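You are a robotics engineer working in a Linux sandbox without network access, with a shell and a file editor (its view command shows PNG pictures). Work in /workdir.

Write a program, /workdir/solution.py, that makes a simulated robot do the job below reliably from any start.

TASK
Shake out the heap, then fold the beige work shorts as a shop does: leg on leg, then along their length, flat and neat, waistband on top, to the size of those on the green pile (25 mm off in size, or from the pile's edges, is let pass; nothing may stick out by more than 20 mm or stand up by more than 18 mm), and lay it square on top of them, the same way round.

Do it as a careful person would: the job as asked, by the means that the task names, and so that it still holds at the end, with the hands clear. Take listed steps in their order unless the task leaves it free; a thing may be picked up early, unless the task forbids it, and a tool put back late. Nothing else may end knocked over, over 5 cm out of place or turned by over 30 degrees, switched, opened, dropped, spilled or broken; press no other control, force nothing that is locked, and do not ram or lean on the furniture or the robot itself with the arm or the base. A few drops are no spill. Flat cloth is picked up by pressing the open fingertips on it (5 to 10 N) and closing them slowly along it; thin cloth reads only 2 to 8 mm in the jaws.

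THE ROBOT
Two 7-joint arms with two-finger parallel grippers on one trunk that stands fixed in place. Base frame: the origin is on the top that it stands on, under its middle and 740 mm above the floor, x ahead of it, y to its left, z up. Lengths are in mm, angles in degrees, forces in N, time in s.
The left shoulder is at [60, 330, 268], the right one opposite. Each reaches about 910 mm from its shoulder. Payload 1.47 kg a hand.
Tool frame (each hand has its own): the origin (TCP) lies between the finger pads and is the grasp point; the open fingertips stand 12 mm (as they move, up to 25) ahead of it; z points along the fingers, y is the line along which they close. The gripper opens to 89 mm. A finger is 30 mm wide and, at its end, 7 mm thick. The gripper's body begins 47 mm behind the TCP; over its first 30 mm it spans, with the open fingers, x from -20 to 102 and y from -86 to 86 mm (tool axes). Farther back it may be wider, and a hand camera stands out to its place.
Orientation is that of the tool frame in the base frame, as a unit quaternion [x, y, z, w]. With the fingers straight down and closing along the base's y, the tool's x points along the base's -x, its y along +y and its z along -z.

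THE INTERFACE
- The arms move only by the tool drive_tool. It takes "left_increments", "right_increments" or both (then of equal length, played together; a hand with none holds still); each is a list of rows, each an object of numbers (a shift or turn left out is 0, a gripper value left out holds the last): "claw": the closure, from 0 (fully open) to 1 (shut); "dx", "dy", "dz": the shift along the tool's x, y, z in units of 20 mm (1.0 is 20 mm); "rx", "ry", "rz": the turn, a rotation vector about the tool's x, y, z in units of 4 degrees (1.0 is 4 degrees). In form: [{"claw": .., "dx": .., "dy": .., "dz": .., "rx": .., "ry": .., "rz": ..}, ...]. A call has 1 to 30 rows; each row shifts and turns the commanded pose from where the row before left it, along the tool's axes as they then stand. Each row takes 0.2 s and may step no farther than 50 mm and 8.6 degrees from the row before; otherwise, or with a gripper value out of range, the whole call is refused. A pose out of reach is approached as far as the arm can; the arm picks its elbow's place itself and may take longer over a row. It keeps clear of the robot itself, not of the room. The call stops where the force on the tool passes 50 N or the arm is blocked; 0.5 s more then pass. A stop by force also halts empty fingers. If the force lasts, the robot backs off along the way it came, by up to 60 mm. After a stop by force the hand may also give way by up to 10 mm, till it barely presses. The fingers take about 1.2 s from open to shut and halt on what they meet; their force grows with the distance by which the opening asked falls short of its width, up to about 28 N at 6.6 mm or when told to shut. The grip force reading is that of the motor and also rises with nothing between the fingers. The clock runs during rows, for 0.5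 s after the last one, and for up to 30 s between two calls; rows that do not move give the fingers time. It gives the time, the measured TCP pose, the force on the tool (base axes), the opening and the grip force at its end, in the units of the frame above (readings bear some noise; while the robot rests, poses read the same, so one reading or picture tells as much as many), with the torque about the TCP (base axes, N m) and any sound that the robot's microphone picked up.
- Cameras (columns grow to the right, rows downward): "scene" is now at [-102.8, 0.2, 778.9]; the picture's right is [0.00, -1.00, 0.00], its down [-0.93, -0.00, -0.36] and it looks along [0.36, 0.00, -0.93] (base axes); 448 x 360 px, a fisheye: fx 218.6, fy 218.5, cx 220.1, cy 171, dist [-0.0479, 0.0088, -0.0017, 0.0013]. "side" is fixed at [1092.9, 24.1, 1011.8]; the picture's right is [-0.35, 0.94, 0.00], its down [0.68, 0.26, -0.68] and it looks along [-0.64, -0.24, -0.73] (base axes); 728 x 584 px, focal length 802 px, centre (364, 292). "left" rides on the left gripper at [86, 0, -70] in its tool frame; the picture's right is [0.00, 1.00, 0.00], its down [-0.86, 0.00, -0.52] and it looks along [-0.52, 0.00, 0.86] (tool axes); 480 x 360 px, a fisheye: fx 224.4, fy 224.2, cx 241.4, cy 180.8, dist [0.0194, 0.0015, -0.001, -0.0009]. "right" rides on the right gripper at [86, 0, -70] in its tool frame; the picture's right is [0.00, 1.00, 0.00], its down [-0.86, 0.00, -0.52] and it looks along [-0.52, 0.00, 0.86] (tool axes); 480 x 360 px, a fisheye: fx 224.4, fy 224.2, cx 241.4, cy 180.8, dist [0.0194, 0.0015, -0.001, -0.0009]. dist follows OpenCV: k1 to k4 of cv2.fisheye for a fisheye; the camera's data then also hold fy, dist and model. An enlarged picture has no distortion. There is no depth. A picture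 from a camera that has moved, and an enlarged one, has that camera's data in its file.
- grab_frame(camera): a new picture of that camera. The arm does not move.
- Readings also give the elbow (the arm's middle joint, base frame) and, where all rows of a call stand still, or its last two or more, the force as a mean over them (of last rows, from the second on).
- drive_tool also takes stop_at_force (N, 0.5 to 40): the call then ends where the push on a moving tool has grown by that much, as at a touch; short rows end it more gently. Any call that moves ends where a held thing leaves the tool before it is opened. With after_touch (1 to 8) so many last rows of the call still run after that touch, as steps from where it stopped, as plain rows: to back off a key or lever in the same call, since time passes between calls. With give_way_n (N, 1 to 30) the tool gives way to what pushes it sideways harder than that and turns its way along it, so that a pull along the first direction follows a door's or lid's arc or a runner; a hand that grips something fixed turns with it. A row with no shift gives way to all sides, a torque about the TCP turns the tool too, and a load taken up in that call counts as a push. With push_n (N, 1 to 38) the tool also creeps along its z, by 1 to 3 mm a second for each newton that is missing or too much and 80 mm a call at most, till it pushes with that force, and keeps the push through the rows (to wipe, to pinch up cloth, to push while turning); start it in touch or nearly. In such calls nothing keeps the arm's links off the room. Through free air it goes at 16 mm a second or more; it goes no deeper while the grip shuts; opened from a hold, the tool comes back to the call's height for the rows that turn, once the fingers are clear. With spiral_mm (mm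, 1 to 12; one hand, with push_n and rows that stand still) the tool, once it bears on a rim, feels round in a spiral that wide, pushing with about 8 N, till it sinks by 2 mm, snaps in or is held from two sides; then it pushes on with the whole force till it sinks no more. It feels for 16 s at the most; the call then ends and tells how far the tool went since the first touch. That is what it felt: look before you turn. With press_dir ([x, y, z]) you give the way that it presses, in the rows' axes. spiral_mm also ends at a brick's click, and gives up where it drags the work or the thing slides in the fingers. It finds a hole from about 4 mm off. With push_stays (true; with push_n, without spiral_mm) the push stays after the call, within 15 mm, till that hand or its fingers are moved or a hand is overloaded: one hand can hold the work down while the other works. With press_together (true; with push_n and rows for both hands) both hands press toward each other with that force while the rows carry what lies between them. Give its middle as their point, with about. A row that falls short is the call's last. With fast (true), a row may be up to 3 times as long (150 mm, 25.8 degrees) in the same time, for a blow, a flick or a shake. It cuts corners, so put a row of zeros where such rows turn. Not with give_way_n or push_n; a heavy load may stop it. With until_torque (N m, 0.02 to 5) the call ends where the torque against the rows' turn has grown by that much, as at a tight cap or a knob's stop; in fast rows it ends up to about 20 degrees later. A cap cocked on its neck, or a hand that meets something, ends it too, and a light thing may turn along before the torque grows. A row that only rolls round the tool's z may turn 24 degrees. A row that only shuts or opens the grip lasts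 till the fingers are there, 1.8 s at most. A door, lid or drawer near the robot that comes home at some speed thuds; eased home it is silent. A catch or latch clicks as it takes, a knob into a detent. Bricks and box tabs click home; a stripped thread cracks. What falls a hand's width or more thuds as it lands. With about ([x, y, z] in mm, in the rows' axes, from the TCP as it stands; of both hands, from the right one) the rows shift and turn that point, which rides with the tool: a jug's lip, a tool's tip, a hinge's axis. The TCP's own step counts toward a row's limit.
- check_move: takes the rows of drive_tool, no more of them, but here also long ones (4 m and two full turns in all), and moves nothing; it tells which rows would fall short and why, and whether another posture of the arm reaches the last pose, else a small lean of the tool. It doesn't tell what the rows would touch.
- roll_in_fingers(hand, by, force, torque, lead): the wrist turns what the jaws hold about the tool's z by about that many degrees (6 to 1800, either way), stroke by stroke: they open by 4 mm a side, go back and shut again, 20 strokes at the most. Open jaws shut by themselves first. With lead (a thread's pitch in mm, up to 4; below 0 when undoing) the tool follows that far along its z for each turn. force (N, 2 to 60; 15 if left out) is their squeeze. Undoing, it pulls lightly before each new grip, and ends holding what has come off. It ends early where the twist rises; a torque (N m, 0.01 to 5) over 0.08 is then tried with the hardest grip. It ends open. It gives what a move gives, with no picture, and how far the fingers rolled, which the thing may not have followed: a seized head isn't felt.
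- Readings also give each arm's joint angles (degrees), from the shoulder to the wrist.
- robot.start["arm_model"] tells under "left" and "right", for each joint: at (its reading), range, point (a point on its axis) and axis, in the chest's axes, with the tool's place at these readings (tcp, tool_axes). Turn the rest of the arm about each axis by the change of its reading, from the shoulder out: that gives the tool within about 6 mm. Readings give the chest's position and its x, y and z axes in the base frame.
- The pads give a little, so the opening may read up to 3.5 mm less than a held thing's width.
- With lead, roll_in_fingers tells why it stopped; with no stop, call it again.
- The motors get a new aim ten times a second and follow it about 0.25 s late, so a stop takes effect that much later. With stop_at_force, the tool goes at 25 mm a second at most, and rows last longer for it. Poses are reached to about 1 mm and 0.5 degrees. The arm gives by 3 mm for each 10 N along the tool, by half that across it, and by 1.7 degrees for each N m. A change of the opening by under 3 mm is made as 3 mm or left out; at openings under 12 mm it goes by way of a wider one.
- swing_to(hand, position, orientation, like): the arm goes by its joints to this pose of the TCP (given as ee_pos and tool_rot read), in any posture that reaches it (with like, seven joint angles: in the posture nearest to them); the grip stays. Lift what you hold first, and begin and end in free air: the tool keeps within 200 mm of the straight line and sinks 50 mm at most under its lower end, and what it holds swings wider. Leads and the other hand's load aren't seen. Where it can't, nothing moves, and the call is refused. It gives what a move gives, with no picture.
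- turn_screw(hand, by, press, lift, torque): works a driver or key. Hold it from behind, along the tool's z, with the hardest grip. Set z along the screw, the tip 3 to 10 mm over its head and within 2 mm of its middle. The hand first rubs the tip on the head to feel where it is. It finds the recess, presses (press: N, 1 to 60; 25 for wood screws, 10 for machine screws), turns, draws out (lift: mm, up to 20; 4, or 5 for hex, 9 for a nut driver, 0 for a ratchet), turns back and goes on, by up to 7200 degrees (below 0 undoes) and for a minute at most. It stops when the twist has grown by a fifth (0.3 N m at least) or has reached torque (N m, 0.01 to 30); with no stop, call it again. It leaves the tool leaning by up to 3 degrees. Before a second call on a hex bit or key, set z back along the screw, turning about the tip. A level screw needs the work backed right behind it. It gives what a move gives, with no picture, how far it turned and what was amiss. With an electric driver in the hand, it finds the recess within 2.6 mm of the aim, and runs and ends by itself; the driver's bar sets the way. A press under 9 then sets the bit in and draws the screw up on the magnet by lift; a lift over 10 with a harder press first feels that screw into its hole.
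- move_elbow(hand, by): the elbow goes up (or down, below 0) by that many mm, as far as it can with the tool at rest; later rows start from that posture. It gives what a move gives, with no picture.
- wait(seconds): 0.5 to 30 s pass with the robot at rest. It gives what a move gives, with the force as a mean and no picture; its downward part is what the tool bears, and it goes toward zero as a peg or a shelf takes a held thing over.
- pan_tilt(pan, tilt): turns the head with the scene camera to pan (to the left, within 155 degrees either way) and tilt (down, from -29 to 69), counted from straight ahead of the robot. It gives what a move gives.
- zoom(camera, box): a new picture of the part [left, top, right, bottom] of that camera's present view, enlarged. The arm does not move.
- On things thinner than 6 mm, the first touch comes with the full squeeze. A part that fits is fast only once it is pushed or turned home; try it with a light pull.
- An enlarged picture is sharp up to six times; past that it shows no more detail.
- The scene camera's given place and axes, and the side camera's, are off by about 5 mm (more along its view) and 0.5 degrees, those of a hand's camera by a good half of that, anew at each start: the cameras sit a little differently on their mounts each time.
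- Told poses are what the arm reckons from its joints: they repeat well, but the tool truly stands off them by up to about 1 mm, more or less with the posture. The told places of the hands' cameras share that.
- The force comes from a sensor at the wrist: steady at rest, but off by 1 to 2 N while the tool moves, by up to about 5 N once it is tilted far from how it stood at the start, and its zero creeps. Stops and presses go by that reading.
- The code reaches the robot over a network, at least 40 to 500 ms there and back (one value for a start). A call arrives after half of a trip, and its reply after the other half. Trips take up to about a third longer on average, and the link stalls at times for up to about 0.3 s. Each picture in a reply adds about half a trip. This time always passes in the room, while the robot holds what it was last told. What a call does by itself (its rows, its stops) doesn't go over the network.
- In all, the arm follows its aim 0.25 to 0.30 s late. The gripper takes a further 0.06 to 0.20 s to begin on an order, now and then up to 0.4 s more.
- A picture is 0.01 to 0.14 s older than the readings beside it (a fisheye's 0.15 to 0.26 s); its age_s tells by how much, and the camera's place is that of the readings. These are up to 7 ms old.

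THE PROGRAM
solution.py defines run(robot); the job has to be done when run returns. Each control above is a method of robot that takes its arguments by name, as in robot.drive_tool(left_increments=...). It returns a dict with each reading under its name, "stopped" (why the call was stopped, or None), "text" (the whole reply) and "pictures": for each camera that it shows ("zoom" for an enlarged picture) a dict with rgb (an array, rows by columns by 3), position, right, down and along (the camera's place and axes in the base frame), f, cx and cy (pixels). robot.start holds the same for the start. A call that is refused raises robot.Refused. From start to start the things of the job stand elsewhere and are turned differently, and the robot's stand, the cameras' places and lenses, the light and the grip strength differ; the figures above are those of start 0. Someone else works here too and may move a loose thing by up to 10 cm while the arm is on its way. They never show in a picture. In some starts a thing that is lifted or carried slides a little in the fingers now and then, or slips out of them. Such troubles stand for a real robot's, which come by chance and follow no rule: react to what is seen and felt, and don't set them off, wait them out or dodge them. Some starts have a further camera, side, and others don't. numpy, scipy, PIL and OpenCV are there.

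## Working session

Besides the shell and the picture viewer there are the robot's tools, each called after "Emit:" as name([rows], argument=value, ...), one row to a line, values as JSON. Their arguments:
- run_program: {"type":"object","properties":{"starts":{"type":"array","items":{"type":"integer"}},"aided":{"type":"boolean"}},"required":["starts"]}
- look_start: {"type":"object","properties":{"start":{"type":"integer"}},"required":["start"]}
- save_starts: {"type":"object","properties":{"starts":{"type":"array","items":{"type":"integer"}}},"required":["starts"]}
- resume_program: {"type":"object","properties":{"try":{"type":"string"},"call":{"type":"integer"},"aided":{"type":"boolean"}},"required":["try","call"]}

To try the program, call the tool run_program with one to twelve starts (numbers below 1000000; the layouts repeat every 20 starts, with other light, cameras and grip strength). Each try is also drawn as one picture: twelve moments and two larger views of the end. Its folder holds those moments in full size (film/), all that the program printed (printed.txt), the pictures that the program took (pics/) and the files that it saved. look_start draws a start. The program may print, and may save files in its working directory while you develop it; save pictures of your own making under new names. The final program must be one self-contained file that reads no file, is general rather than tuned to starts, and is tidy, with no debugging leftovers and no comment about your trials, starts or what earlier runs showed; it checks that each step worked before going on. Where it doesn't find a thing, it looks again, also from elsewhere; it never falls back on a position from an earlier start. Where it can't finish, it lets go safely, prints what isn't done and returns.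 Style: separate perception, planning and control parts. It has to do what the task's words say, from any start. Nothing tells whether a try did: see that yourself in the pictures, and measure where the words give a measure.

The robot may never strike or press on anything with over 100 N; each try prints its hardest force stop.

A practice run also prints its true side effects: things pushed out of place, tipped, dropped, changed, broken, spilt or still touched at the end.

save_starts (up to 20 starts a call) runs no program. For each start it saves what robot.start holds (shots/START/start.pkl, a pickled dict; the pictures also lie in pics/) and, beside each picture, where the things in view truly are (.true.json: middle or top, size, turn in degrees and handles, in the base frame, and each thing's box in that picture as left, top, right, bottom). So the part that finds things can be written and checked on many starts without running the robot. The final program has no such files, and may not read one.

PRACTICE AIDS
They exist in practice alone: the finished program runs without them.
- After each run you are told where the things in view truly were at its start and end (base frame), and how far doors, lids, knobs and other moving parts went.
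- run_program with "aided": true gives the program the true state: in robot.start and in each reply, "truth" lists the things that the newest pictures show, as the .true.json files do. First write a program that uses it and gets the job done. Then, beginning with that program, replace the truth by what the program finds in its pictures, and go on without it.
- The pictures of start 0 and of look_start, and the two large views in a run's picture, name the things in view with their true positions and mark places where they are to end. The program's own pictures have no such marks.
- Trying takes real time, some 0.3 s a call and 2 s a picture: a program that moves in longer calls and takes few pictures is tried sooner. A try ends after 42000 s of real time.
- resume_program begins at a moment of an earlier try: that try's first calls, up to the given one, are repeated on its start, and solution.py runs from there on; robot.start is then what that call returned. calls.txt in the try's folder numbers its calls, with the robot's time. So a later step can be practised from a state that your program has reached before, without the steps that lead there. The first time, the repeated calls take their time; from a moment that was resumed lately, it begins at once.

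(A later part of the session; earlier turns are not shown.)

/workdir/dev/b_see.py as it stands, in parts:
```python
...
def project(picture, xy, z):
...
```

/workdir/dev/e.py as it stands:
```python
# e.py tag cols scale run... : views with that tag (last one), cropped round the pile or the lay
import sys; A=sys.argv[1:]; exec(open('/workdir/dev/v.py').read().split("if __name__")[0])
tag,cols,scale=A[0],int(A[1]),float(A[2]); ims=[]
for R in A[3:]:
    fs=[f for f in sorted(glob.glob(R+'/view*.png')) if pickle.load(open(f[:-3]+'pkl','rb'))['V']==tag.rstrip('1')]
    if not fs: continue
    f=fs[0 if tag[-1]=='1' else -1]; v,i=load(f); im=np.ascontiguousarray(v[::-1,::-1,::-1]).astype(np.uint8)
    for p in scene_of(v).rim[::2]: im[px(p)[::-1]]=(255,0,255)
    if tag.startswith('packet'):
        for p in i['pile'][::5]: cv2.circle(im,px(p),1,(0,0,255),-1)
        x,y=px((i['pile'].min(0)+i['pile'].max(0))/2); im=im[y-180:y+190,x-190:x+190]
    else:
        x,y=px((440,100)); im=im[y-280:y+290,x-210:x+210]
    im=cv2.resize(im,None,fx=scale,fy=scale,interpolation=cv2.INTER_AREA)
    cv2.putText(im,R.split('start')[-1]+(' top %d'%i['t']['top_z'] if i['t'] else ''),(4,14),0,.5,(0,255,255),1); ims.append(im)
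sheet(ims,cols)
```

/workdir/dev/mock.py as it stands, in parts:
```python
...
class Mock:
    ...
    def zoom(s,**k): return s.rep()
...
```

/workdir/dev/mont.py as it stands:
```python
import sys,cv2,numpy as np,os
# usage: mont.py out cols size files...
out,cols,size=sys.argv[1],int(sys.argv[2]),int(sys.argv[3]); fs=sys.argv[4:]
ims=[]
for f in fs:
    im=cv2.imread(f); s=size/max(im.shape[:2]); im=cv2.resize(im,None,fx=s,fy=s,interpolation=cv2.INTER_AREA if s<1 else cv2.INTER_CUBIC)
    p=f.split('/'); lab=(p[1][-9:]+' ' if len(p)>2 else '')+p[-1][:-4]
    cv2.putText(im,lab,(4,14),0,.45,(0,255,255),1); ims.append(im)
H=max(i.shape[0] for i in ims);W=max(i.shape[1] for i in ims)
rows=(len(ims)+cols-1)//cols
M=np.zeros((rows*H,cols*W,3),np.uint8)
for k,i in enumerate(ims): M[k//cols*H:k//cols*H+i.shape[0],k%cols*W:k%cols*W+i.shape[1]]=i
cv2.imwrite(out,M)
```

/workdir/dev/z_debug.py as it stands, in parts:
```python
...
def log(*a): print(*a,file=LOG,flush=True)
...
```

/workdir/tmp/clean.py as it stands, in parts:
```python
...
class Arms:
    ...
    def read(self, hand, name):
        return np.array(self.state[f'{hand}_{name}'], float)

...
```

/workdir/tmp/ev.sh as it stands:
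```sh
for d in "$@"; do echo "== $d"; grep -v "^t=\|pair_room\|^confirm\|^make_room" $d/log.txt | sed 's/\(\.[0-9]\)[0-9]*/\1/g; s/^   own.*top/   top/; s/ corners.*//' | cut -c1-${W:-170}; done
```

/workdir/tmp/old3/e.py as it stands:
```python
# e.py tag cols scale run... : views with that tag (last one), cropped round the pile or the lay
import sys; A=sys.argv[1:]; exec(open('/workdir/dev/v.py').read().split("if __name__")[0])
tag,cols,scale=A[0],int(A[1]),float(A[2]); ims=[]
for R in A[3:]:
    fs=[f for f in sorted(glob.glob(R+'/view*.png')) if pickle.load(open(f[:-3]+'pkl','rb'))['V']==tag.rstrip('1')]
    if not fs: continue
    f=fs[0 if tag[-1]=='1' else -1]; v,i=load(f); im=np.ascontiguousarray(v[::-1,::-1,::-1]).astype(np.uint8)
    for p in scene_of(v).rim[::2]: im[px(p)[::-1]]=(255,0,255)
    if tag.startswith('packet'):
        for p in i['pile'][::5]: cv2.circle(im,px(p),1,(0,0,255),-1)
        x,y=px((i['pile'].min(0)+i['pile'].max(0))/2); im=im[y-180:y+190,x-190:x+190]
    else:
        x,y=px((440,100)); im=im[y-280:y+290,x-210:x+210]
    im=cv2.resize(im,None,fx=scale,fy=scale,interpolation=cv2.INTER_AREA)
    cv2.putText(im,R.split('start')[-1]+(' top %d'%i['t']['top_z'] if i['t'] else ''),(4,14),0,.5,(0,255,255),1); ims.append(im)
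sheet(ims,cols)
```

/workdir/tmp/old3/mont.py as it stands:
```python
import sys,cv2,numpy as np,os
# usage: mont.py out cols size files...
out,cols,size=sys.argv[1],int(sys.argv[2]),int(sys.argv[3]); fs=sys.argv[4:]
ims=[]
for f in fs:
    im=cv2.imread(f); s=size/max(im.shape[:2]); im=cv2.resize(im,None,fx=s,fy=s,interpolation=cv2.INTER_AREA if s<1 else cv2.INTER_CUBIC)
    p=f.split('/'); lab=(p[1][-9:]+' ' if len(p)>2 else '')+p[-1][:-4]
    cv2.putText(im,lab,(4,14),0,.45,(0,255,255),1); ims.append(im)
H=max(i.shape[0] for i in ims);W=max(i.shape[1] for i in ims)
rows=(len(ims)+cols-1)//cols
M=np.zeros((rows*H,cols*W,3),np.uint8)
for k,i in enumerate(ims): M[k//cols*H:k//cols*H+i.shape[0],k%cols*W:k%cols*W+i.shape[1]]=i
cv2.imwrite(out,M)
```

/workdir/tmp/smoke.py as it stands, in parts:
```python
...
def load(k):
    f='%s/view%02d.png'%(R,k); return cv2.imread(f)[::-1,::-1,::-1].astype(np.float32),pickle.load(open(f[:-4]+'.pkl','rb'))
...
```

Emit:
run_program(starts=[121,122,124,125,126,127,128,129,130,131,132,133], aided=true)

```text
start 121: the program ran to its end; ended at 572 s after 238 calls; force stops 0; side effects: none; picture: runs/053_start121/film.png
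truly, at the start (base frame, mm): beige work shorts middle [344.0, -260.0, 30.0], its own corners (two of the hem, then the upper outer ends) [[394.0, -266.0, 1.0], [384.0, -155.0, 1.0], [267.0, -138.0, 4.0], [248.0, -281.0, 3.0]], the middle of its top edge [317.0, -180.0, 1.0], 19% lying open
truly, at the end (base frame, mm): beige work shorts middle [404.0, 440.0, 42.0], its own corners (two of the hem, then the upper outer ends) [[379.0, 595.0, 34.0], [350.0, 601.0, 45.0], [283.0, 517.0, 34.0], [270.0, 480.0, 50.0]], the middle of its top edge [255.0, 326.0, 33.0], 33% lying open; folded green shorts middle [385.0, 450.0, 24.0], turned 85.0 degrees; folded green shorts middle [392.0, 445.0, 8.0], turned 82.0 degrees; duster middle [116.0, 554.0, 19.0], its own corners [[198.0, 500.0, 4.0], [130.0, 561.0, 1.0], [146.0, 602.0, 25.0], [34.0, 445.0, 2.0]], 28% lying open
The shorts lie folded on the pile, 18 mm off its edges or size at most, and stand up by 14 mm.

start 122: the program ran to its end; ended at 390 s after 200 calls; force stops 0; side effects: none; picture: runs/053_start122/film.png
truly, at the start (base frame, mm): beige work shorts middle [338.0, -270.0, 30.0], its own corners (two of the hem, then the upper outer ends) [[388.0, -273.0, 1.0], [369.0, -163.0, 1.0], [251.0, -155.0, 4.0], [244.0, -299.0, 3.0]], the middle of its top edge [304.0, -193.0, 1.0], 19% lying open
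truly, at the end (base frame, mm): beige work shorts middle [409.0, 413.0, 42.0], its own corners (two of the hem, then the upper outer ends) [[360.0, 528.0, 44.0], [332.0, 573.0, 42.0], [294.0, 486.0, 41.0], [265.0, 439.0, 39.0]], the middle of its top edge [270.0, 296.0, 34.0], 31% lying open; folded green shorts middle [390.0, 431.0, 24.0], turned 95.0 degrees; folded green shorts middle [397.0, 430.0, 8.0], turned 92.0 degrees; duster middle [116.0, 554.0, 19.0], its own corners [[198.0, 500.0, 4.0], [130.0, 561.0, 1.0], [146.0, 602.0, 25.0], [34.0, 445.0, 2.0]], 28% lying open
The shorts lie folded on the pile, 12 mm off its edges or size at most, and stand up by 10 mm.

start 124: the program ran to its end; ended at 385 s after 195 calls; force stops 0; side effects: none; picture: runs/053_start124/film.png
truly, at the start (base frame, mm): beige work shorts middle [516.0, -269.0, 30.0], its own corners (two of the hem, then the upper outer ends) [[565.0, -280.0, 1.0], [564.0, -168.0, 1.0], [449.0, -142.0, 4.0], [419.0, -283.0, 3.0]], the middle of its top edge [495.0, -188.0, 1.0], 19% lying open
truly, at the end (base frame, mm): beige work shorts middle [478.0, 481.0, 42.0], its own corners (two of the hem, then the upper outer ends) [[407.0, 640.0, 34.0], [371.0, 616.0, 44.0], [348.0, 507.0, 42.0], [327.0, 510.0, 45.0]], the middle of its top edge [367.0, 351.0, 33.0], 31% lying open; folded green shorts middle [465.0, 500.0, 24.0], turned 97.0 degrees; duster middle [216.0, 553.0, 18.0], its own corners [[301.0, 493.0, 3.0], [230.0, 561.0, 1.0], [246.0, 603.0, 25.0], [134.0, 445.0, 2.0]], 29% lying open; folded green shorts middle [472.0, 498.0, 8.0], turned 95.0 degrees
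The shorts lie folded on the pile, 10 mm off its edges or size at most, and stand up by 9 mm.

start 125: the program ran to its end; ended at 493 s after 219 calls; force stops 0; side effects: none; picture: runs/053_start125/film.png
truly, at the start (base frame, mm): beige work shorts middle [480.0, -251.0, 30.0], its own corners (two of the hem, then the upper outer ends) [[523.0, -277.0, 1.0], [560.0, -172.0, 1.0], [460.0, -109.0, 4.0], [385.0, -231.0, 3.0]], the middle of its top edge [489.0, -167.0, 1.0], 19% lying open
truly, at the end (base frame, mm): beige work shorts middle [497.0, 452.0, 43.0], its own corners (two of the hem, then the upper outer ends) [[452.0, 614.0, 39.0], [418.0, 600.0, 46.0], [401.0, 538.0, 38.0], [348.0, 493.0, 39.0]], the middle of its top edge [367.0, 347.0, 33.0], 31% lying open; duster middle [216.0, 554.0, 19.0], its own corners [[298.0, 500.0, 4.0], [230.0, 561.0, 1.0], [246.0, 603.0, 25.0], [134.0, 445.0, 2.0]], 28% lying open; folded green shorts middle [486.0, 466.0, 24.0], turned 90.0 degrees; folded green shorts middle [494.0, 468.0, 8.0], turned 88.0 degrees
The shorts lie folded on the pile, 11 mm off its edges or size at most, and stand up by 14 mm.

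start 126: the program ran to its end; ended at 732 s after 416 calls; force stops 0; side effects: none; picture: runs/053_start126/film.png
truly, at the start (base frame, mm): beige work shorts middle [464.0, -184.0, 30.0], its own corners (two of the hem, then the upper outer ends) [[506.0, -211.0, 1.0], [546.0, -107.0, 1.0], [448.0, -41.0, 4.0], [369.0, -161.0, 3.0]], the middle of its top edge [475.0, -100.0, 1.0], 19% lying open
truly, at the end (base frame, mm): beige work shorts middle [458.0, -58.0, 6.0], its own corners (two of the hem, then the upper outer ends) [[704.0, 135.0, -1.0], [701.0, -291.0, 12.0], [230.0, -210.0, 9.0], [222.0, 106.0, 4.0]], the middle of its top edge [231.0, -15.0, 8.0], 82% lying open; folded green shorts middle [455.0, 410.0, 24.0], turned 95.0 degrees; duster middle [216.0, 554.0, 19.0], its own corners [[298.0, 500.0, 4.0], [230.0, 561.0, 1.0], [246.0, 603.0, 25.0], [134.0, 445.0, 2.0]], 28% lying open; folded green shorts middle [462.0, 408.0, 8.0], turned 93.0 degrees

start 127: the program ran to its end; ended at 464 s after 211 calls; force stops 0; side effects: none; picture: runs/053_start127/film.png
truly, at the start (base frame, mm): beige work shorts middle [451.0, -267.0, 30.0], its own corners (two of the hem, then the upper outer ends) [[499.0, -255.0, 1.0], [451.0, -154.0, 1.0], [335.0, -181.0, 4.0], [369.0, -320.0, 3.0]], the middle of its top edge [397.0, -201.0, 1.0], 19% lying open
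truly, at the end (base frame, mm): beige work shorts middle [484.0, 366.0, 42.0], its own corners (two of the hem, then the upper outer ends) [[420.0, 522.0, 34.0], [389.0, 515.0, 42.0], [351.0, 423.0, 36.0], [343.0, 394.0, 50.0]], the middle of its top edge [355.0, 240.0, 34.0], 31% lying open; duster middle [216.0, 554.0, 19.0], its own corners [[298.0, 500.0, 4.0], [230.0, 561.0, 1.0], [246.0, 603.0, 25.0], [134.0, 445.0, 2.0]], 28% lying open; folded green shorts middle [474.0, 388.0, 24.0], turned 93.0 degrees; folded green shorts middle [482.0, 389.0, 8.0], turned 90.0 degrees
The shorts lie folded on the pile, 10 mm off its edges or size at most, and stand up by 13 mm.

start 128: the program ran to its end; ended at 501 s after 216 calls; force stops 0; side effects: none; picture: runs/053_start128/film.png
truly, at the start (base frame, mm): beige work shorts middle [472.0, -211.0, 30.0], its own corners (two of the hem, then the upper outer ends) [[521.0, -218.0, 1.0], [515.0, -107.0, 1.0], [398.0, -87.0, 4.0], [376.0, -229.0, 3.0]], the middle of its top edge [447.0, -130.0, 1.0], 19% lying open
truly, at the end (base frame, mm): beige work shorts middle [498.0, 404.0, 43.0], its own corners (two of the hem, then the upper outer ends) [[483.0, 567.0, 32.0], [405.0, 521.0, 43.0], [407.0, 467.0, 39.0], [353.0, 435.0, 41.0]], the middle of its top edge [377.0, 289.0, 33.0], 33% lying open; duster middle [216.0, 554.0, 19.0], its own corners [[298.0, 500.0, 4.0], [230.0, 561.0, 1.0], [246.0, 602.0, 25.0], [134.0, 445.0, 2.0]], 28% lying open; folded green shorts middle [501.0, 414.0, 24.0], turned 93.0 degrees; folded green shorts middle [508.0, 414.0, 8.0], turned 91.0 degrees
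The shorts lie folded on the pile, 20 mm off its edges or size at most, and stand up by 16 mm.

start 129: the program ran to its end; ended at 468 s after 234 calls; force stops 0; side effects: none; picture: runs/053_start129/film.png
truly, at the start (base frame, mm): beige work shorts middle [374.0, -210.0, 30.0], its own corners (two of the hem, then the upper outer ends) [[424.0, -211.0, 1.0], [403.0, -101.0, 1.0], [285.0, -96.0, 4.0], [281.0, -240.0, 3.0]], the middle of its top edge [339.0, -133.0, 1.0], 19% lying open
truly, at the end (base frame, mm): beige work shorts middle [372.0, 453.0, 43.0], its own corners (two of the hem, then the upper outer ends) [[314.0, 601.0, 34.0], [281.0, 594.0, 42.0], [277.0, 504.0, 39.0], [230.0, 502.0, 38.0]], the middle of its top edge [228.0, 330.0, 36.0], 31% lying open; folded green shorts middle [368.0, 475.0, 24.0], turned 88.0 degrees; folded green shorts middle [376.0, 473.0, 8.0], turned 85.0 degrees; duster middle [116.0, 554.0, 19.0], its own corners [[198.0, 500.0, 4.0], [130.0, 561.0, 1.0], [146.0, 602.0, 25.0], [34.0, 445.0, 2.0]], 28% lying open
The shorts lie folded on the pile, 12 mm off its edges or size at most, and stand up by 11 mm.

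start 130: the program ran to its end; ended at 358 s after 173 calls; force stops 0; side effects: none; picture: runs/053_start130/film.png
truly, at the start (base frame, mm): beige work shorts middle [449.0, -259.0, 30.0], its own corners (two of the hem, then the upper outer ends) [[498.0, -248.0, 1.0], [453.0, -146.0, 1.0], [337.0, -169.0, 4.0], [366.0, -310.0, 3.0]], the middle of its top edge [398.0, -192.0, 1.0], 19% lying open
truly, at the end (base frame, mm): beige work shorts middle [475.0, 448.0, 41.0], its own corners (two of the hem, then the upper outer ends) [[417.0, 602.0, 34.0], [393.0, 604.0, 46.0], [319.0, 483.0, 22.0], [329.0, 484.0, 46.0]], the middle of its top edge [344.0, 330.0, 33.0], 32% lying open; folded green shorts middle [472.0, 475.0, 24.0], turned 93.0 degrees; duster middle [216.0, 554.0, 19.0], its own corners [[297.0, 499.0, 4.0], [230.0, 561.0, 1.0], [246.0, 603.0, 25.0], [134.0, 445.0, 2.0]], 28% lying open; folded green shorts middle [480.0, 476.0, 8.0], turned 90.0 degrees
The shorts lie folded on the pile, 14 mm off its edges or size at most, and stand up by 9 mm.

start 131: the program ran to its end; ended at 354 s after 173 calls; force stops 0; side effects: none; picture: runs/053_start131/film.png
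truly, at the start (base frame, mm): beige work shorts middle [375.0, -180.0, 30.0], its own corners (two of the hem, then the upper outer ends) [[420.0, -200.0, 1.0], [444.0, -91.0, 1.0], [337.0, -41.0, 4.0], [277.0, -172.0, 3.0]], the middle of its top edge [372.0, -96.0, 1.0], 19% lying open
truly, at the end (base frame, mm): beige work shorts middle [438.0, 395.0, 41.0], its own corners (two of the hem, then the upper outer ends) [[387.0, 541.0, 34.0], [357.0, 552.0, 45.0], [298.0, 457.0, 38.0], [295.0, 423.0, 50.0]], the middle of its top edge [303.0, 275.0, 33.0], 31% lying open; folded green shorts middle [421.0, 422.0, 24.0], turned 91.0 degrees; folded green shorts middle [429.0, 424.0, 8.0], turned 88.0 degrees; duster middle [166.0, 554.0, 19.0], its own corners [[248.0, 500.0, 4.0], [180.0, 561.0, 1.0], [196.0, 603.0, 25.0], [84.0, 445.0, 2.0]], 28% lying open
The shorts lie folded on the pile, 13 mm off its edges or size at most, and stand up by 10 mm.

start 132: the program ran to its end; ended at 474 s after 231 calls; force stops 0; side effects: none; picture: runs/053_start132/film.png
truly, at the start (base frame, mm): beige work shorts middle [394.0, -250.0, 30.0], its own corners (two of the hem, then the upper outer ends) [[443.0, -239.0, 1.0], [398.0, -137.0, 1.0], [282.0, -159.0, 4.0], [311.0, -300.0, 3.0]], the middle of its top edge [343.0, -183.0, 1.0], 19% lying open
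truly, at the end (base frame, mm): beige work shorts middle [418.0, 429.0, 43.0], its own corners (two of the hem, then the upper outer ends) [[371.0, 598.0, 40.0], [327.0, 563.0, 40.0], [318.0, 483.0, 36.0], [278.0, 477.0, 43.0]], the middle of its top edge [288.0, 310.0, 36.0], 31% lying open; folded green shorts middle [406.0, 449.0, 24.0], turned 91.0 degrees; folded green shorts middle [413.0, 451.0, 8.0], turned 88.0 degrees; duster middle [116.0, 554.0, 19.0], its own corners [[198.0, 500.0, 4.0], [130.0, 561.0, 1.0], [146.0, 602.0, 25.0], [34.0, 445.0, 2.0]], 28% lying open
The shorts lie folded on the pile, 9 mm off its edges or size at most, and stand up by 14 mm.

start 133: the program ran to its end; ended at 448 s after 231 calls; force stops 0; side effects: none; picture: runs/053_start133/film.png
truly, at the start (base frame, mm): beige work shorts middle [431.0, -259.0, 30.0], its own corners (two of the hem, then the upper outer ends) [[479.0, -246.0, 1.0], [430.0, -146.0, 1.0], [315.0, -173.0, 4.0], [349.0, -313.0, 3.0]], the middle of its top edge [377.0, -194.0, 1.0], 19% lying open
truly, at the end (base frame, mm): beige work shorts middle [504.0, 410.0, 42.0], its own corners (two of the hem, then the upper outer ends) [[445.0, 564.0, 34.0], [405.0, 560.0, 45.0], [377.0, 470.0, 34.0], [359.0, 422.0, 46.0]], the middle of its top edge [388.0, 289.0, 34.0], 32% lying open; duster middle [216.0, 554.0, 19.0], its own corners [[298.0, 500.0, 4.0], [230.0, 561.0, 1.0], [246.0, 603.0, 25.0], [134.0, 445.0, 2.0]], 28% lying open; folded green shorts middle [488.0, 439.0, 24.0], turned 96.0 degrees; folded green shorts middle [495.0, 438.0, 8.0], turned 93.0 degrees
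The shorts lie folded on the pile, 14 mm off its edges or size at most, and stand up by 10 mm.
```

```bash
cd /workdir; cat > tmp/sum.py <<'EOF'
import sys,re
for d in sys.argv[1:]:
    o=[]; last=''
    for l in open(d+'/log.txt'):
        n=re.findall(r'-?\d+\.?\d*(?:e-?\d+)?',l)
        if l.startswith('t='): last=l
        elif l.startswith('span'): o.append('sp%.0f(w%s)'%(float(n[0]),'/'.join(re.findall(r' w(\S+)',last))))
        elif l.startswith('lay '): o.append('lay(%.0f,%.0f,%.0f)'%(float(n[4]),float(n[-2]),float(n[-1])))
        elif l.startswith('errors'): o.append('err'+str([round(float(k)) for k in n[:4]]).replace(' ',''))
        elif l.startswith('STEREO'): o.append('top'+l.split()[-1].split('.')[0])
        elif l.startswith('relief'): o[-1]+='/%.0f'%float(n[-1])
        elif l.startswith('trail'): o.append('T'+''.join(k[0] for k in l.split()[1:3])+''.join(l.split()[3:]))
        elif l.startswith('MISS'): o.append('MISS'+''.join(k[0] for k in re.findall(r"'(left|right)'",l)))
        elif l.startswith(('SETBACK','FLAW','OUT','DONE','HARD','REFUSED')): o.append('<'+l.strip()[:60]+'>')
        elif l.startswith(('draw_out','F1','F2','far tip','pull_out')): o.append(l.split()[0])
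    print(d.split('start')[-1],*o,last[:16],'\n')
EOF
python3 tmp/sum.py runs/053*; python3 dev/e.py packet 4 1 runs/053_start{121,122,124,125,127,128,129,130,131,132,133}
```

```text
121 Trf0 sp359(w1.4/2.9/as) lay(358,8,507) F1 F2 sp205(w3.6/2.5/as) err[-6,4,8,9] top70/20 top63/13 top63/14 top63/14 err[-5,6,13,10] <DONE t=566> t=571.6 r=4166 s 

122 Trf0 sp350(w2.0/2.9/as) lay(355,7,503) F1 F2 sp217(w4.8/5.5/as) err[1,2,8,-1] top63/14 top61/10 err[3,3,12,-2] <DONE t=386> t=390.1 r=3286 s 

124 Trf0 draw_out sp335(w2.9/2.4/as) lay(364,5,521) F1 F2 sp205(w5.3/4.8/as) err[-7,-1,-4,9] top64/15 top61/9 err[-5,1,0,10] <DONE t=380> t=385.1 r=3367 s 

125 Trf0 sp366(w1.6/2.0/as) lay(370,7,519) F1 F2 MISSl sp213(w6.5/9.5/as) err[-8,2,-2,11] top71/20 top67/15 top64/16 top64/14 err[-10,5,0,11] <DONE t=488> t=492.8 r=4074 s 

126 Tlf0 Tlf90 Tlf180 sp279(w2.7/2.7/as) Tra180 sp364(w1.6/2.7/as) lay(0,217,458) MISSl Tla180 Tla250 Tla0 Tla150 sp347(w2.0/2.7/as) lay(335,24,461) sp353(w1.6/2.7/as) lay(371,18,420) Tla180 sp407(w2.7/3.1) Tla250 Tla0 Tla150 sp358(w2.7/2.7/as) <OUT OF BUDGET> t=728.0 r=5886 d 

127 Trf0 sp356(w1.5/2.4/as) lay(366,7,517) F1 F2 sp205(w5.7/3.9/as) err[-3,1,0,-1] top63/14 top63/14 top62/12 top62/13 err[-4,0,6,0] <DONE t=458> t=463.8 r=3768 s 

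128 Trf0 sp361(w1.7/2.3/as) lay(367,5,521) F1 F2 sp232(w3.6/2.3/as) err[-11,10,4,19] top67/16 top65/14 top65/14 top65/16 err[-15,8,5,20] <DONE t=495> t=501.3 r=4061 s 

129 Trf0 sp340(w2.0/2.9/as) lay(358,9,510) F1 F2 sp203(w4.1/3.5/as) err[-2,1,5,-6] top69/14 top66/15 top66/14 top64/11 err[-9,-1,3,-5] <DONE t=463> t=467.9 r=3998 s 

130 Trf0 sp349(w2.9/1.9/as) lay(370,8,521) F1 F2 sp202(w7.2/4.0/as) err[-9,-5,-2,-8] top63/12 top61/9 err[-13,-6,0,-8] <DONE t=353> t=358.0 r=3015 s 

131 Trf0 sp358(w2.0/2.0/as) lay(360,7,513) F1 F2 sp205(w3.5/4.0/as) err[-1,-4,8,-12] top62/13 top58/10 err[-1,-7,12,-12] <DONE t=349> t=354.2 r=2960 s 

132 Trf0 sp362(w1.7/2.9/as) lay(362,8,513) F1 F2 sp191(w7.5/3.5/as) err[-2,11,2,8] top70/19 top65/14 top65/17 top64/14 err[-5,5,3,9] <DONE t=469> t=473.6 r=3915 s 

133 Trf0 draw_out sp335(w2.0/2.7/as) lay(343,6,509) F1 F2 sp218(w3.6/3.6/as) err[-9,-17,-1,-7] top67/18 top65/13 top62/13 top62/10 err[-6,-14,4,-8] <DONE t=443> t=448.0 r=3845 s 
```

View /workdir/tmp/m.png

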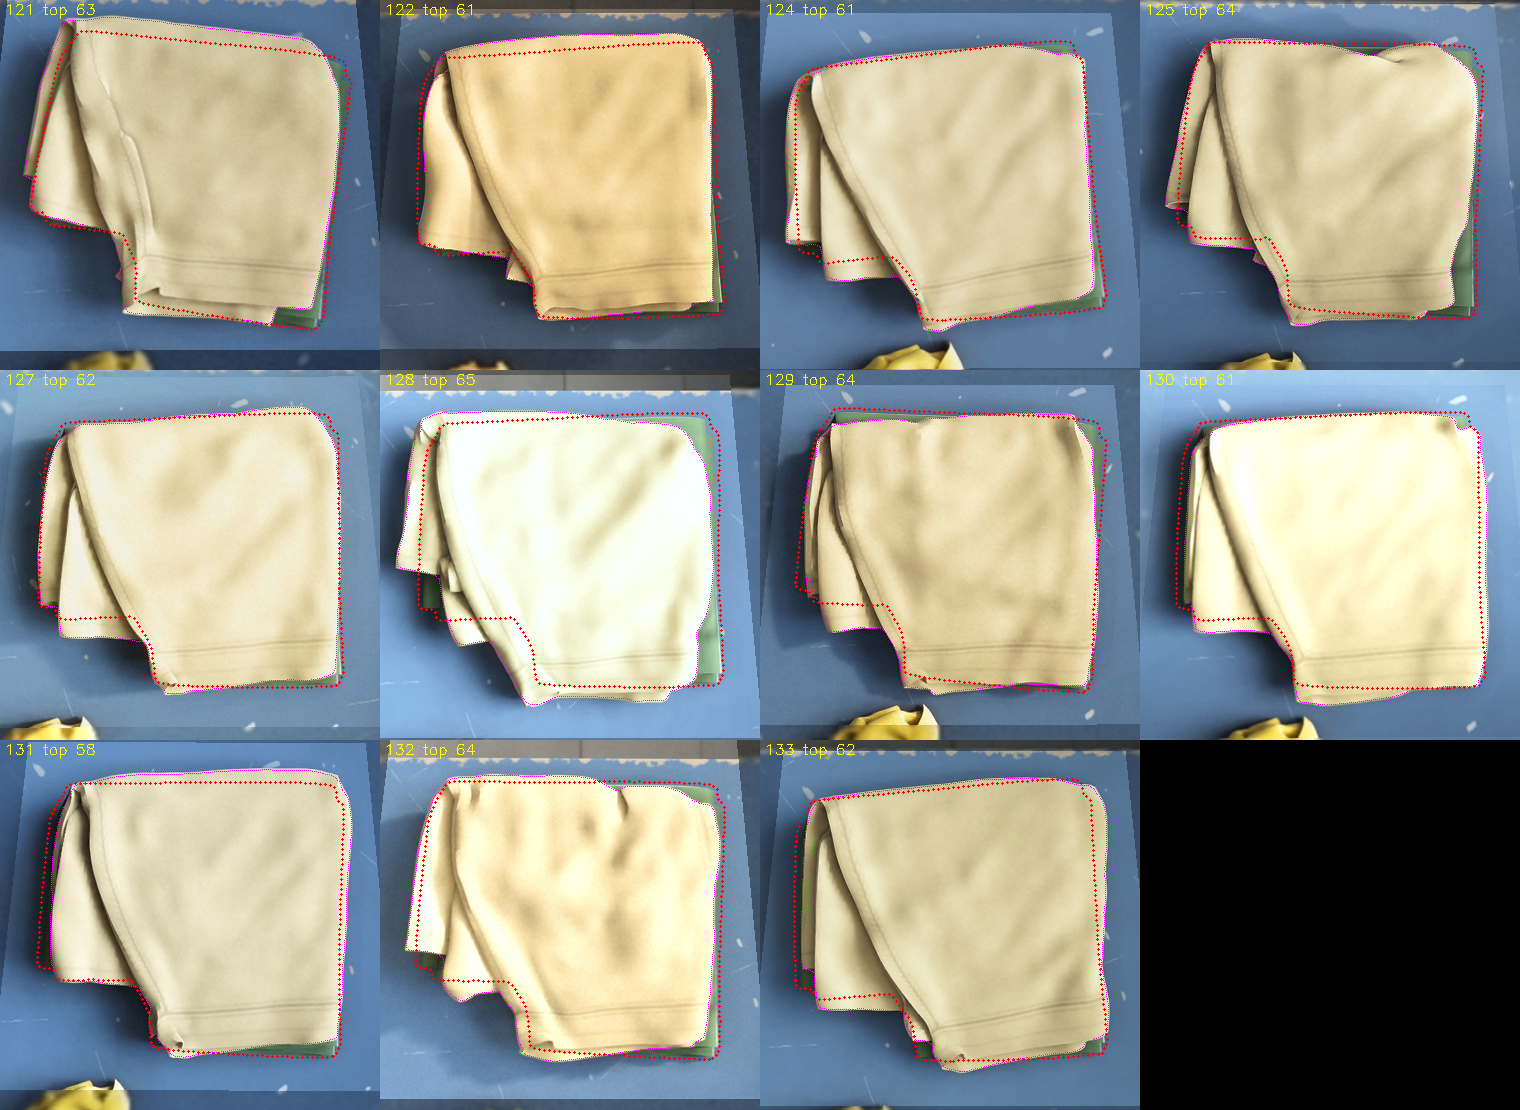

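```bash
cd /workdir; W=260 sh tmp/ev.sh runs/053_start126 | grep -v "^   top"; python3 dev/v.py 5 0.42 runs/053_start126/view*.png
```

```text
== runs/053_start126
VIEW 1 survey t=8 -[ 385 -279] w2 a84 -[ 530 -302] w17 a100 -[ 608 -205] w11 a113 -[ 598 -154] w3 a94 -[ 573 -115] w7 a118 -[372 -78] w23 a117 B[ 357 -159] w12 a95
pile [325.2 249.8] 3.5 [ -0.8  -0.7 273.5 301.6]
first left [ 522.7 -294.2] 43.9 133.9 ease -110.9 35.0
VIEW 2 survey t=49 -[ 286 -272] w4 a85 h[ 428 -245] w3 a106 -[ 455 -189] w4 a130 h[ 542 -141] w0 a101 A[509 -12] w0 a125 -[448  20] w7 a116
first left [447.5   9. ] -184.2 -94.2 ease 35.0 35.0
trail left facing 0
VIEW 3 survey t=90 -[ 417 -302] w3 a101 -[ 452 -287] w5 a94 -[ 497 -189] w3 a91 -[ 483 -150] w9 a125 -[489 -77] w4 a127 B[418  68] w2 a93
far ends [-43.4 -41.5 -24.2 -17.  -10.7 -49.1]
trail left facing 90
VIEW 4 survey t=117 h[ 455 -305] w6 a123 -[ 501 -305] w6 a102 -[ 533 -267] w4 a112 -[ 552 -153] w5 a96 -[207  59] w33 a128
far ends [-51.3 -49.9 -47.3 -24.2 -78.5]
trail left facing 180
VIEW 5 survey t=141 B[263 -56] w28 a94 -[ 601 -228] w3 a134
far ends [  1.7 -56.3]
second [262.7 -55.7] 247.7
span 279.1
trail right averted 180
VIEW 6 survey t=192 -[ 521 -265] w11 a122 -[597   9] w0 a94 h[546 108] w2 a120 A[317 -47] w28 a101
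far ends [-95.4 -17.1 -36.6  17.1]
second [316.5 -47. ] 281.0
span 363.8
VIEW 7 survey t=251 A[236 126] w23 a76
lay [235.5 126.4] [235.5 126.4] 0.0 [247.5 126.1] -91.5 217.3 457.9
eases [235.5 126.4] [('left', 40, 35), ('right', 40, 35)]
MISS [('left', Bite(opening=32.0, inset=11.0, sweep=0.0, tilt=0.0, thickness=1.0), array(0.))]
trail left averted 180
VIEW 8 survey t=316 h[ 524 -375] w5 a88 -[ 600 -127] w1 a131
far ends [-56.  -35.5]
trail left averted 250
VIEW 9 survey t=341 h[ 492 -345] w2 a99 -[ 572 -104] w0 a133
far ends [-54.4 -28. ]
trail left averted 0
VIEW 10 survey t=372 h[ 631 -221] w2 a107 -[ 600 -150] w4 a110 -[267  11] w29 a123
far ends [-50.6 -31.9 -22.4]
trail left averted 150
VIEW 11 survey t=399 h[ 424 -324] w3 a101 -[ 509 -312] w6 a108 B[526  20] w43 a94
far ends [-49.  -51.7   6.8]
second [525.5  19.7] 288.2
span 346.8
VIEW 12 survey t=454 B[ 220 -230] w34 a117 A[235 105] w12 a114
lay [234.7 105.4] [ 220.2 -229.5] 335.2 [227.8 -74.1] 2.0 23.9 460.6
span 352.7
VIEW 13 survey t=524 -[ 230 -242] w38 a100 -[245 129] w13 a87
lay [245.3 129.1] [ 229.9 -241.8] 371.2 [237.7 -48.4] -0.8 18.4 420.3
eases [ 229.9 -241.8] [('right', -52, -69), ('left', -52, 35)]
trail left averted 180
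VIEW 14 survey t=569 -[ 309 -151] w1 a102 -[ 345 -152] w1 a136 -[ 467 -271] w3 a95 -[ 557 -145] w1 a111 -[550 -72] w0 a112
far ends [  6.3  -2.7 -28.6 -26.5 -12.2]
second [ 309.1 -150.9] 341.7
span 407.2
trail left averted 250
VIEW 15 survey t=617 -[ 442 -292] w10 a94 -[ 503 -263] w14 a121 -[ 522 -129] w5 a102 -[531 -77] w8 a113
far ends [-33.1 -40.5 -13.8  -5.5]
trail left averted 0
VIEW 16 survey t=650 -[ 364 -184] w1 a137 h[ 403 -165] w4 a99 -[ 487 -223] w3 a105 -[ 610 -224] w5 a104
far ends [-22.6  -9.6 -31.4 -46.6]
trail left averted 150
VIEW 17 survey t=678 -[ 282 -146] w10 a85 -[ 401 -231] w0 a137 -[ 448 -264] w4 a117 -[ 542 -205] w6 a89 -[ 562 -122] w1 a116
far ends [ -1.  -35.6 -38.3 -31.5 -23.2]
second [ 282.4 -146.2] 332.6
span 358.1
VIEW 18 survey t=728 -[ 228 -238] w25 a99 -[218 136] w32 a80
OUT OF BUDGET
```

View /workdir/tmp/m.png

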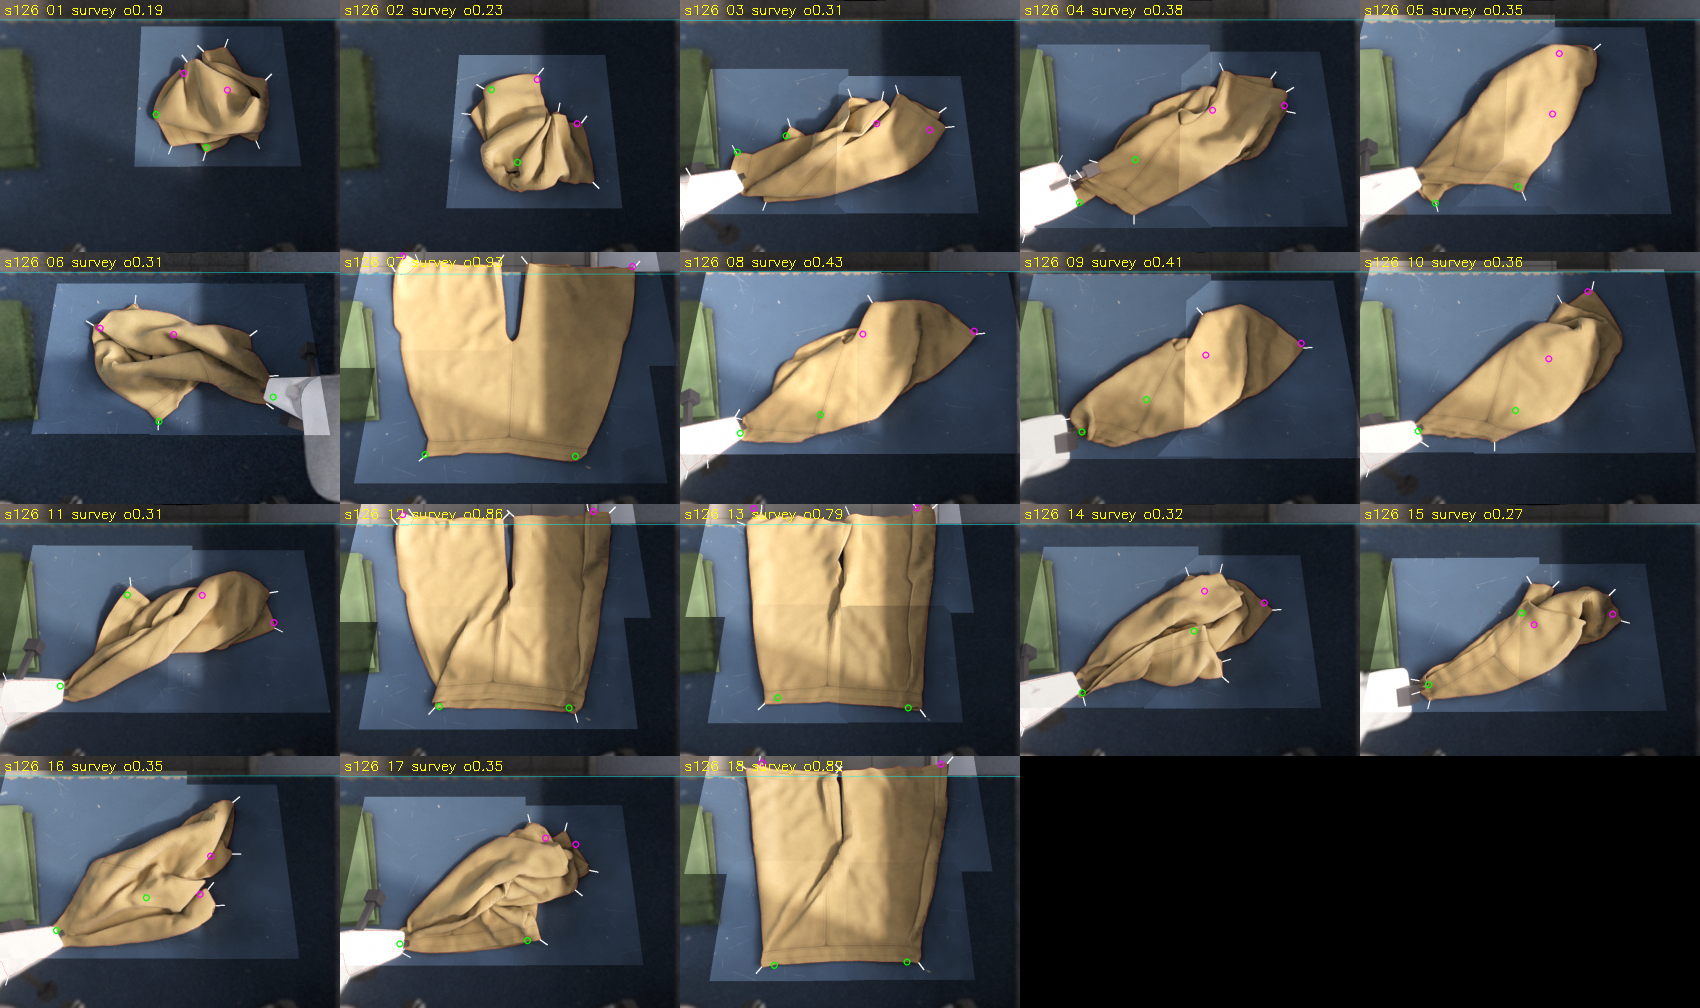

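```bash
cd /workdir; cat tmp/t_first.py; ls runs/053_start126/pics | grep png | head -16 | tr '\n' ' '; P=runs/053_start126/pics; python3 dev/mont.py tmp/m.png 4 400 $(ls $P/*zoom.png | head -8)
```

```text
import re,glob
for R in sorted(glob.glob('runs/03[3-7]_start*')+glob.glob('runs/0[5-9]?_start*')+glob.glob('runs/049_start*')):
    try: L=open(R+'/log.txt').read().split('\n')
    except: continue
    o=[]; prev=''
    for l in L:
        l=re.sub(r'(\.\d)\d*',r'\1',l)
        if l.startswith('VIEW'): V=l
        if l.startswith('   own'): own=eval(l.split('own ')[1].split(' neck')[0])
        if l.startswith('first'): o.append('1'+l.split()[1][0])
        if l.startswith('confirm'): o.append(re.sub(r'\.\d*','',re.findall(r'\[[^\]]*\]',l)[-1]).replace('  ',' '))
        if l.startswith('MISS'): o.append('MISS')
        if l.startswith('DROP'): o.append('DROP'); break
        if l.startswith('trail'): o.append('T'+''.join(k[0] for k in l.split()[1:3])+l.split()[-1]+' w'+str(min(map(float,re.findall(r' w([\d.]+)',prev)))))
        if l.startswith('second'):
            p=[round(float(k)) for k in re.findall(r'-?\d+\.\d*',l)]; c=min(re.findall(r'([hAB-])\[ *(-?\d+) +(-?\d+)\] w(\d+) a(\d+)',V),key=lambda c:abs(int(c[1])-p[0])+abs(int(c[2])-p[1]))
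            o.append('2nd %s r%d st%s a%s zA%d'%(c[0],p[2],c[3],c[4],own[2][2]))
        if l.startswith('span'): o.append('SPAN %s w%s'%(l.split()[1],re.findall(r' w([\d.]+)',prev))); sp=float(l.split()[1]); 
        if l.startswith('span') and sp<325: break
        if l.startswith('lay'): o.append('lay '+' '.join(l.split()[-2:])); break
        if l.startswith('t='): prev=l
    print(R[5:].replace('_start','s'),*o)
000_left.png 000_right.png 000_scene.png 000_side.png 005_right.png 006_zoom.png 007_zoom.png 008_zoom.png 009_zoom.png 010_zoom.png 011_zoom.png 012_zoom.png 014_zoom.png 019_left.png 020_zoom.png 025_right.png 
```

View /workdir/tmp/m.png

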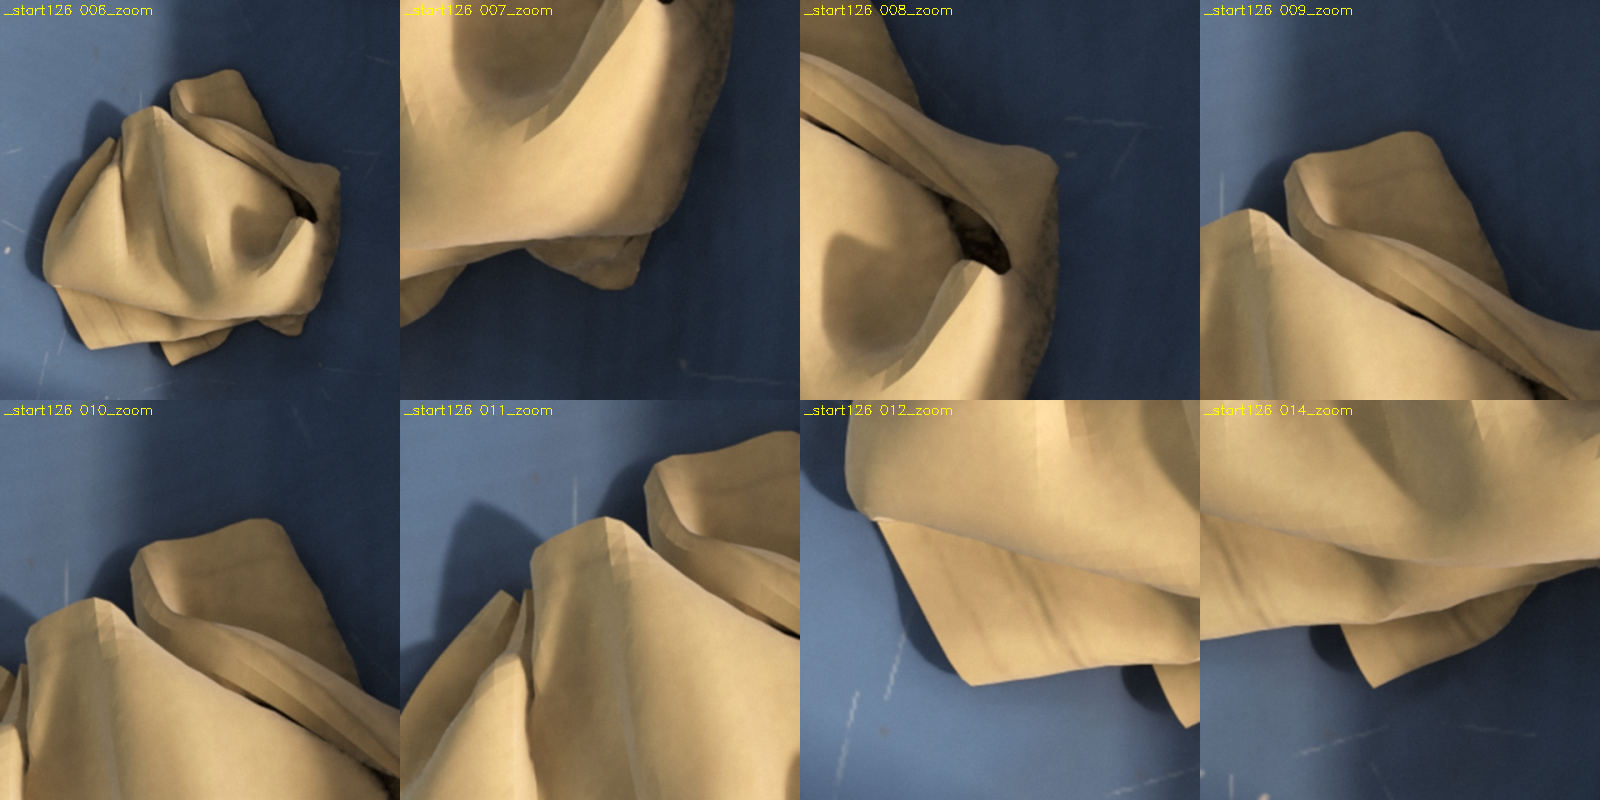

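```bash
cd /workdir; cat runs/053_start126/pics/008_zoom.json; cat > tmp/ds.py <<'EOF'
import glob,json,pickle,os
exec(open('/workdir/dev/a_head.py').read()+open('/workdir/dev/b_see.py').read())
D=[]
for R in sorted(glob.glob('runs/03[3-7]_start*')+glob.glob('runs/05[1-9]_start*')):
    if '052' in R: continue
    Z=[]
    for j in sorted(glob.glob(R+'/pics/*zoom.json'),key=lambda k:int(os.path.basename(k).split('_')[0])):
        p=json.load(open(j)); p={k:np.array(v) if isinstance(v,list) else v for k,v in p.items()}; p['file']=j[:-4]+'png'; Z.append(p)
    k0=0
    for f in sorted(glob.glob(R+'/view*.pkl')):
        i=pickle.load(open(f,'rb'))
        if not i or i.get('V')!='survey' or not i.get('t'): continue
        W=np.array(i['t']['own_corners'])[:,:2]
        for c in i['corners']:
            m=c['tip']+30*c['inward']; sq=m+65*np.array([[1.,1],[1,-1],[-1,1],[-1,-1]])
            for k in range(k0,len(Z)):
                uv=project(Z[k],sq,5); mid=(uv.min(0)+uv.max(0))/2; size=np.ptp(uv,axis=0).max()
                if np.abs(mid-240).max()<25 and 400<size<560:
                    d=np.linalg.norm(W-c['tip'],axis=1); D.append(dict(c=c,p=Z[k],view=f,lab='hhAB'[d.argmin()] if d.min()<26 else '-',first=f.endswith('01.pkl'))); k0=k+1; break
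pickle.dump(D,open('tmp/ds.pkl','wb')); print(len(D),sum(d['first'] for d in D),len({d['view'] for d in D if d['first']}))
EOF
python3 tmp/ds.py
```

```text
{"position": [400.6, -100.1, 579.5], "right": [0.0027, -1.0, -0.0014], "down": [-0.9615, -0.003, 0.2751], "along": [-0.2751, 0.0006, -0.9615], "f": 1461.1, "cx": -278.9, "cy": 992.3, "age_s": 0.211}418 130 18
```

```bash
cd /workdir; for r in 033 034 035 036 037 051 053; do echo $r $(ls runs/${r}_*/pics/*zoom.json 2>/dev/null | wc -l) $(ls runs/${r}_*/view01.pkl | wc -l); done; python3 - <<'EOF'
import pickle,collections
D=pickle.load(open('tmp/ds.pkl','rb')); print(collections.Counter(d['view'][5:8] for d in D))
EOF
df -h /workdir | tail -1; ls runs/037_start101 | head -30
```

```text
033 0 12
034 0 12
035 0 12
036 0 12
037 0 12
051 357 6
053 655 12
Counter({'053': 251, '051': 167})
/dev/vda        252G  3.7G   78G   5% /
calls.txt
film.png
log.txt
printed.txt
solution.py
view01.pkl
view01.png
view02.pkl
view02.png
view03.pkl
view03.png
view04.pkl
view04.png
view05.pkl
view05.png
view06.pkl
view06.png
view07.pkl
view07.png
view08.pkl
view08.png
view09.pkl
view09.png
view10.pkl
view10.png
view11.pkl
view11.png
view12.pkl
view12.png
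view13.pkl
```

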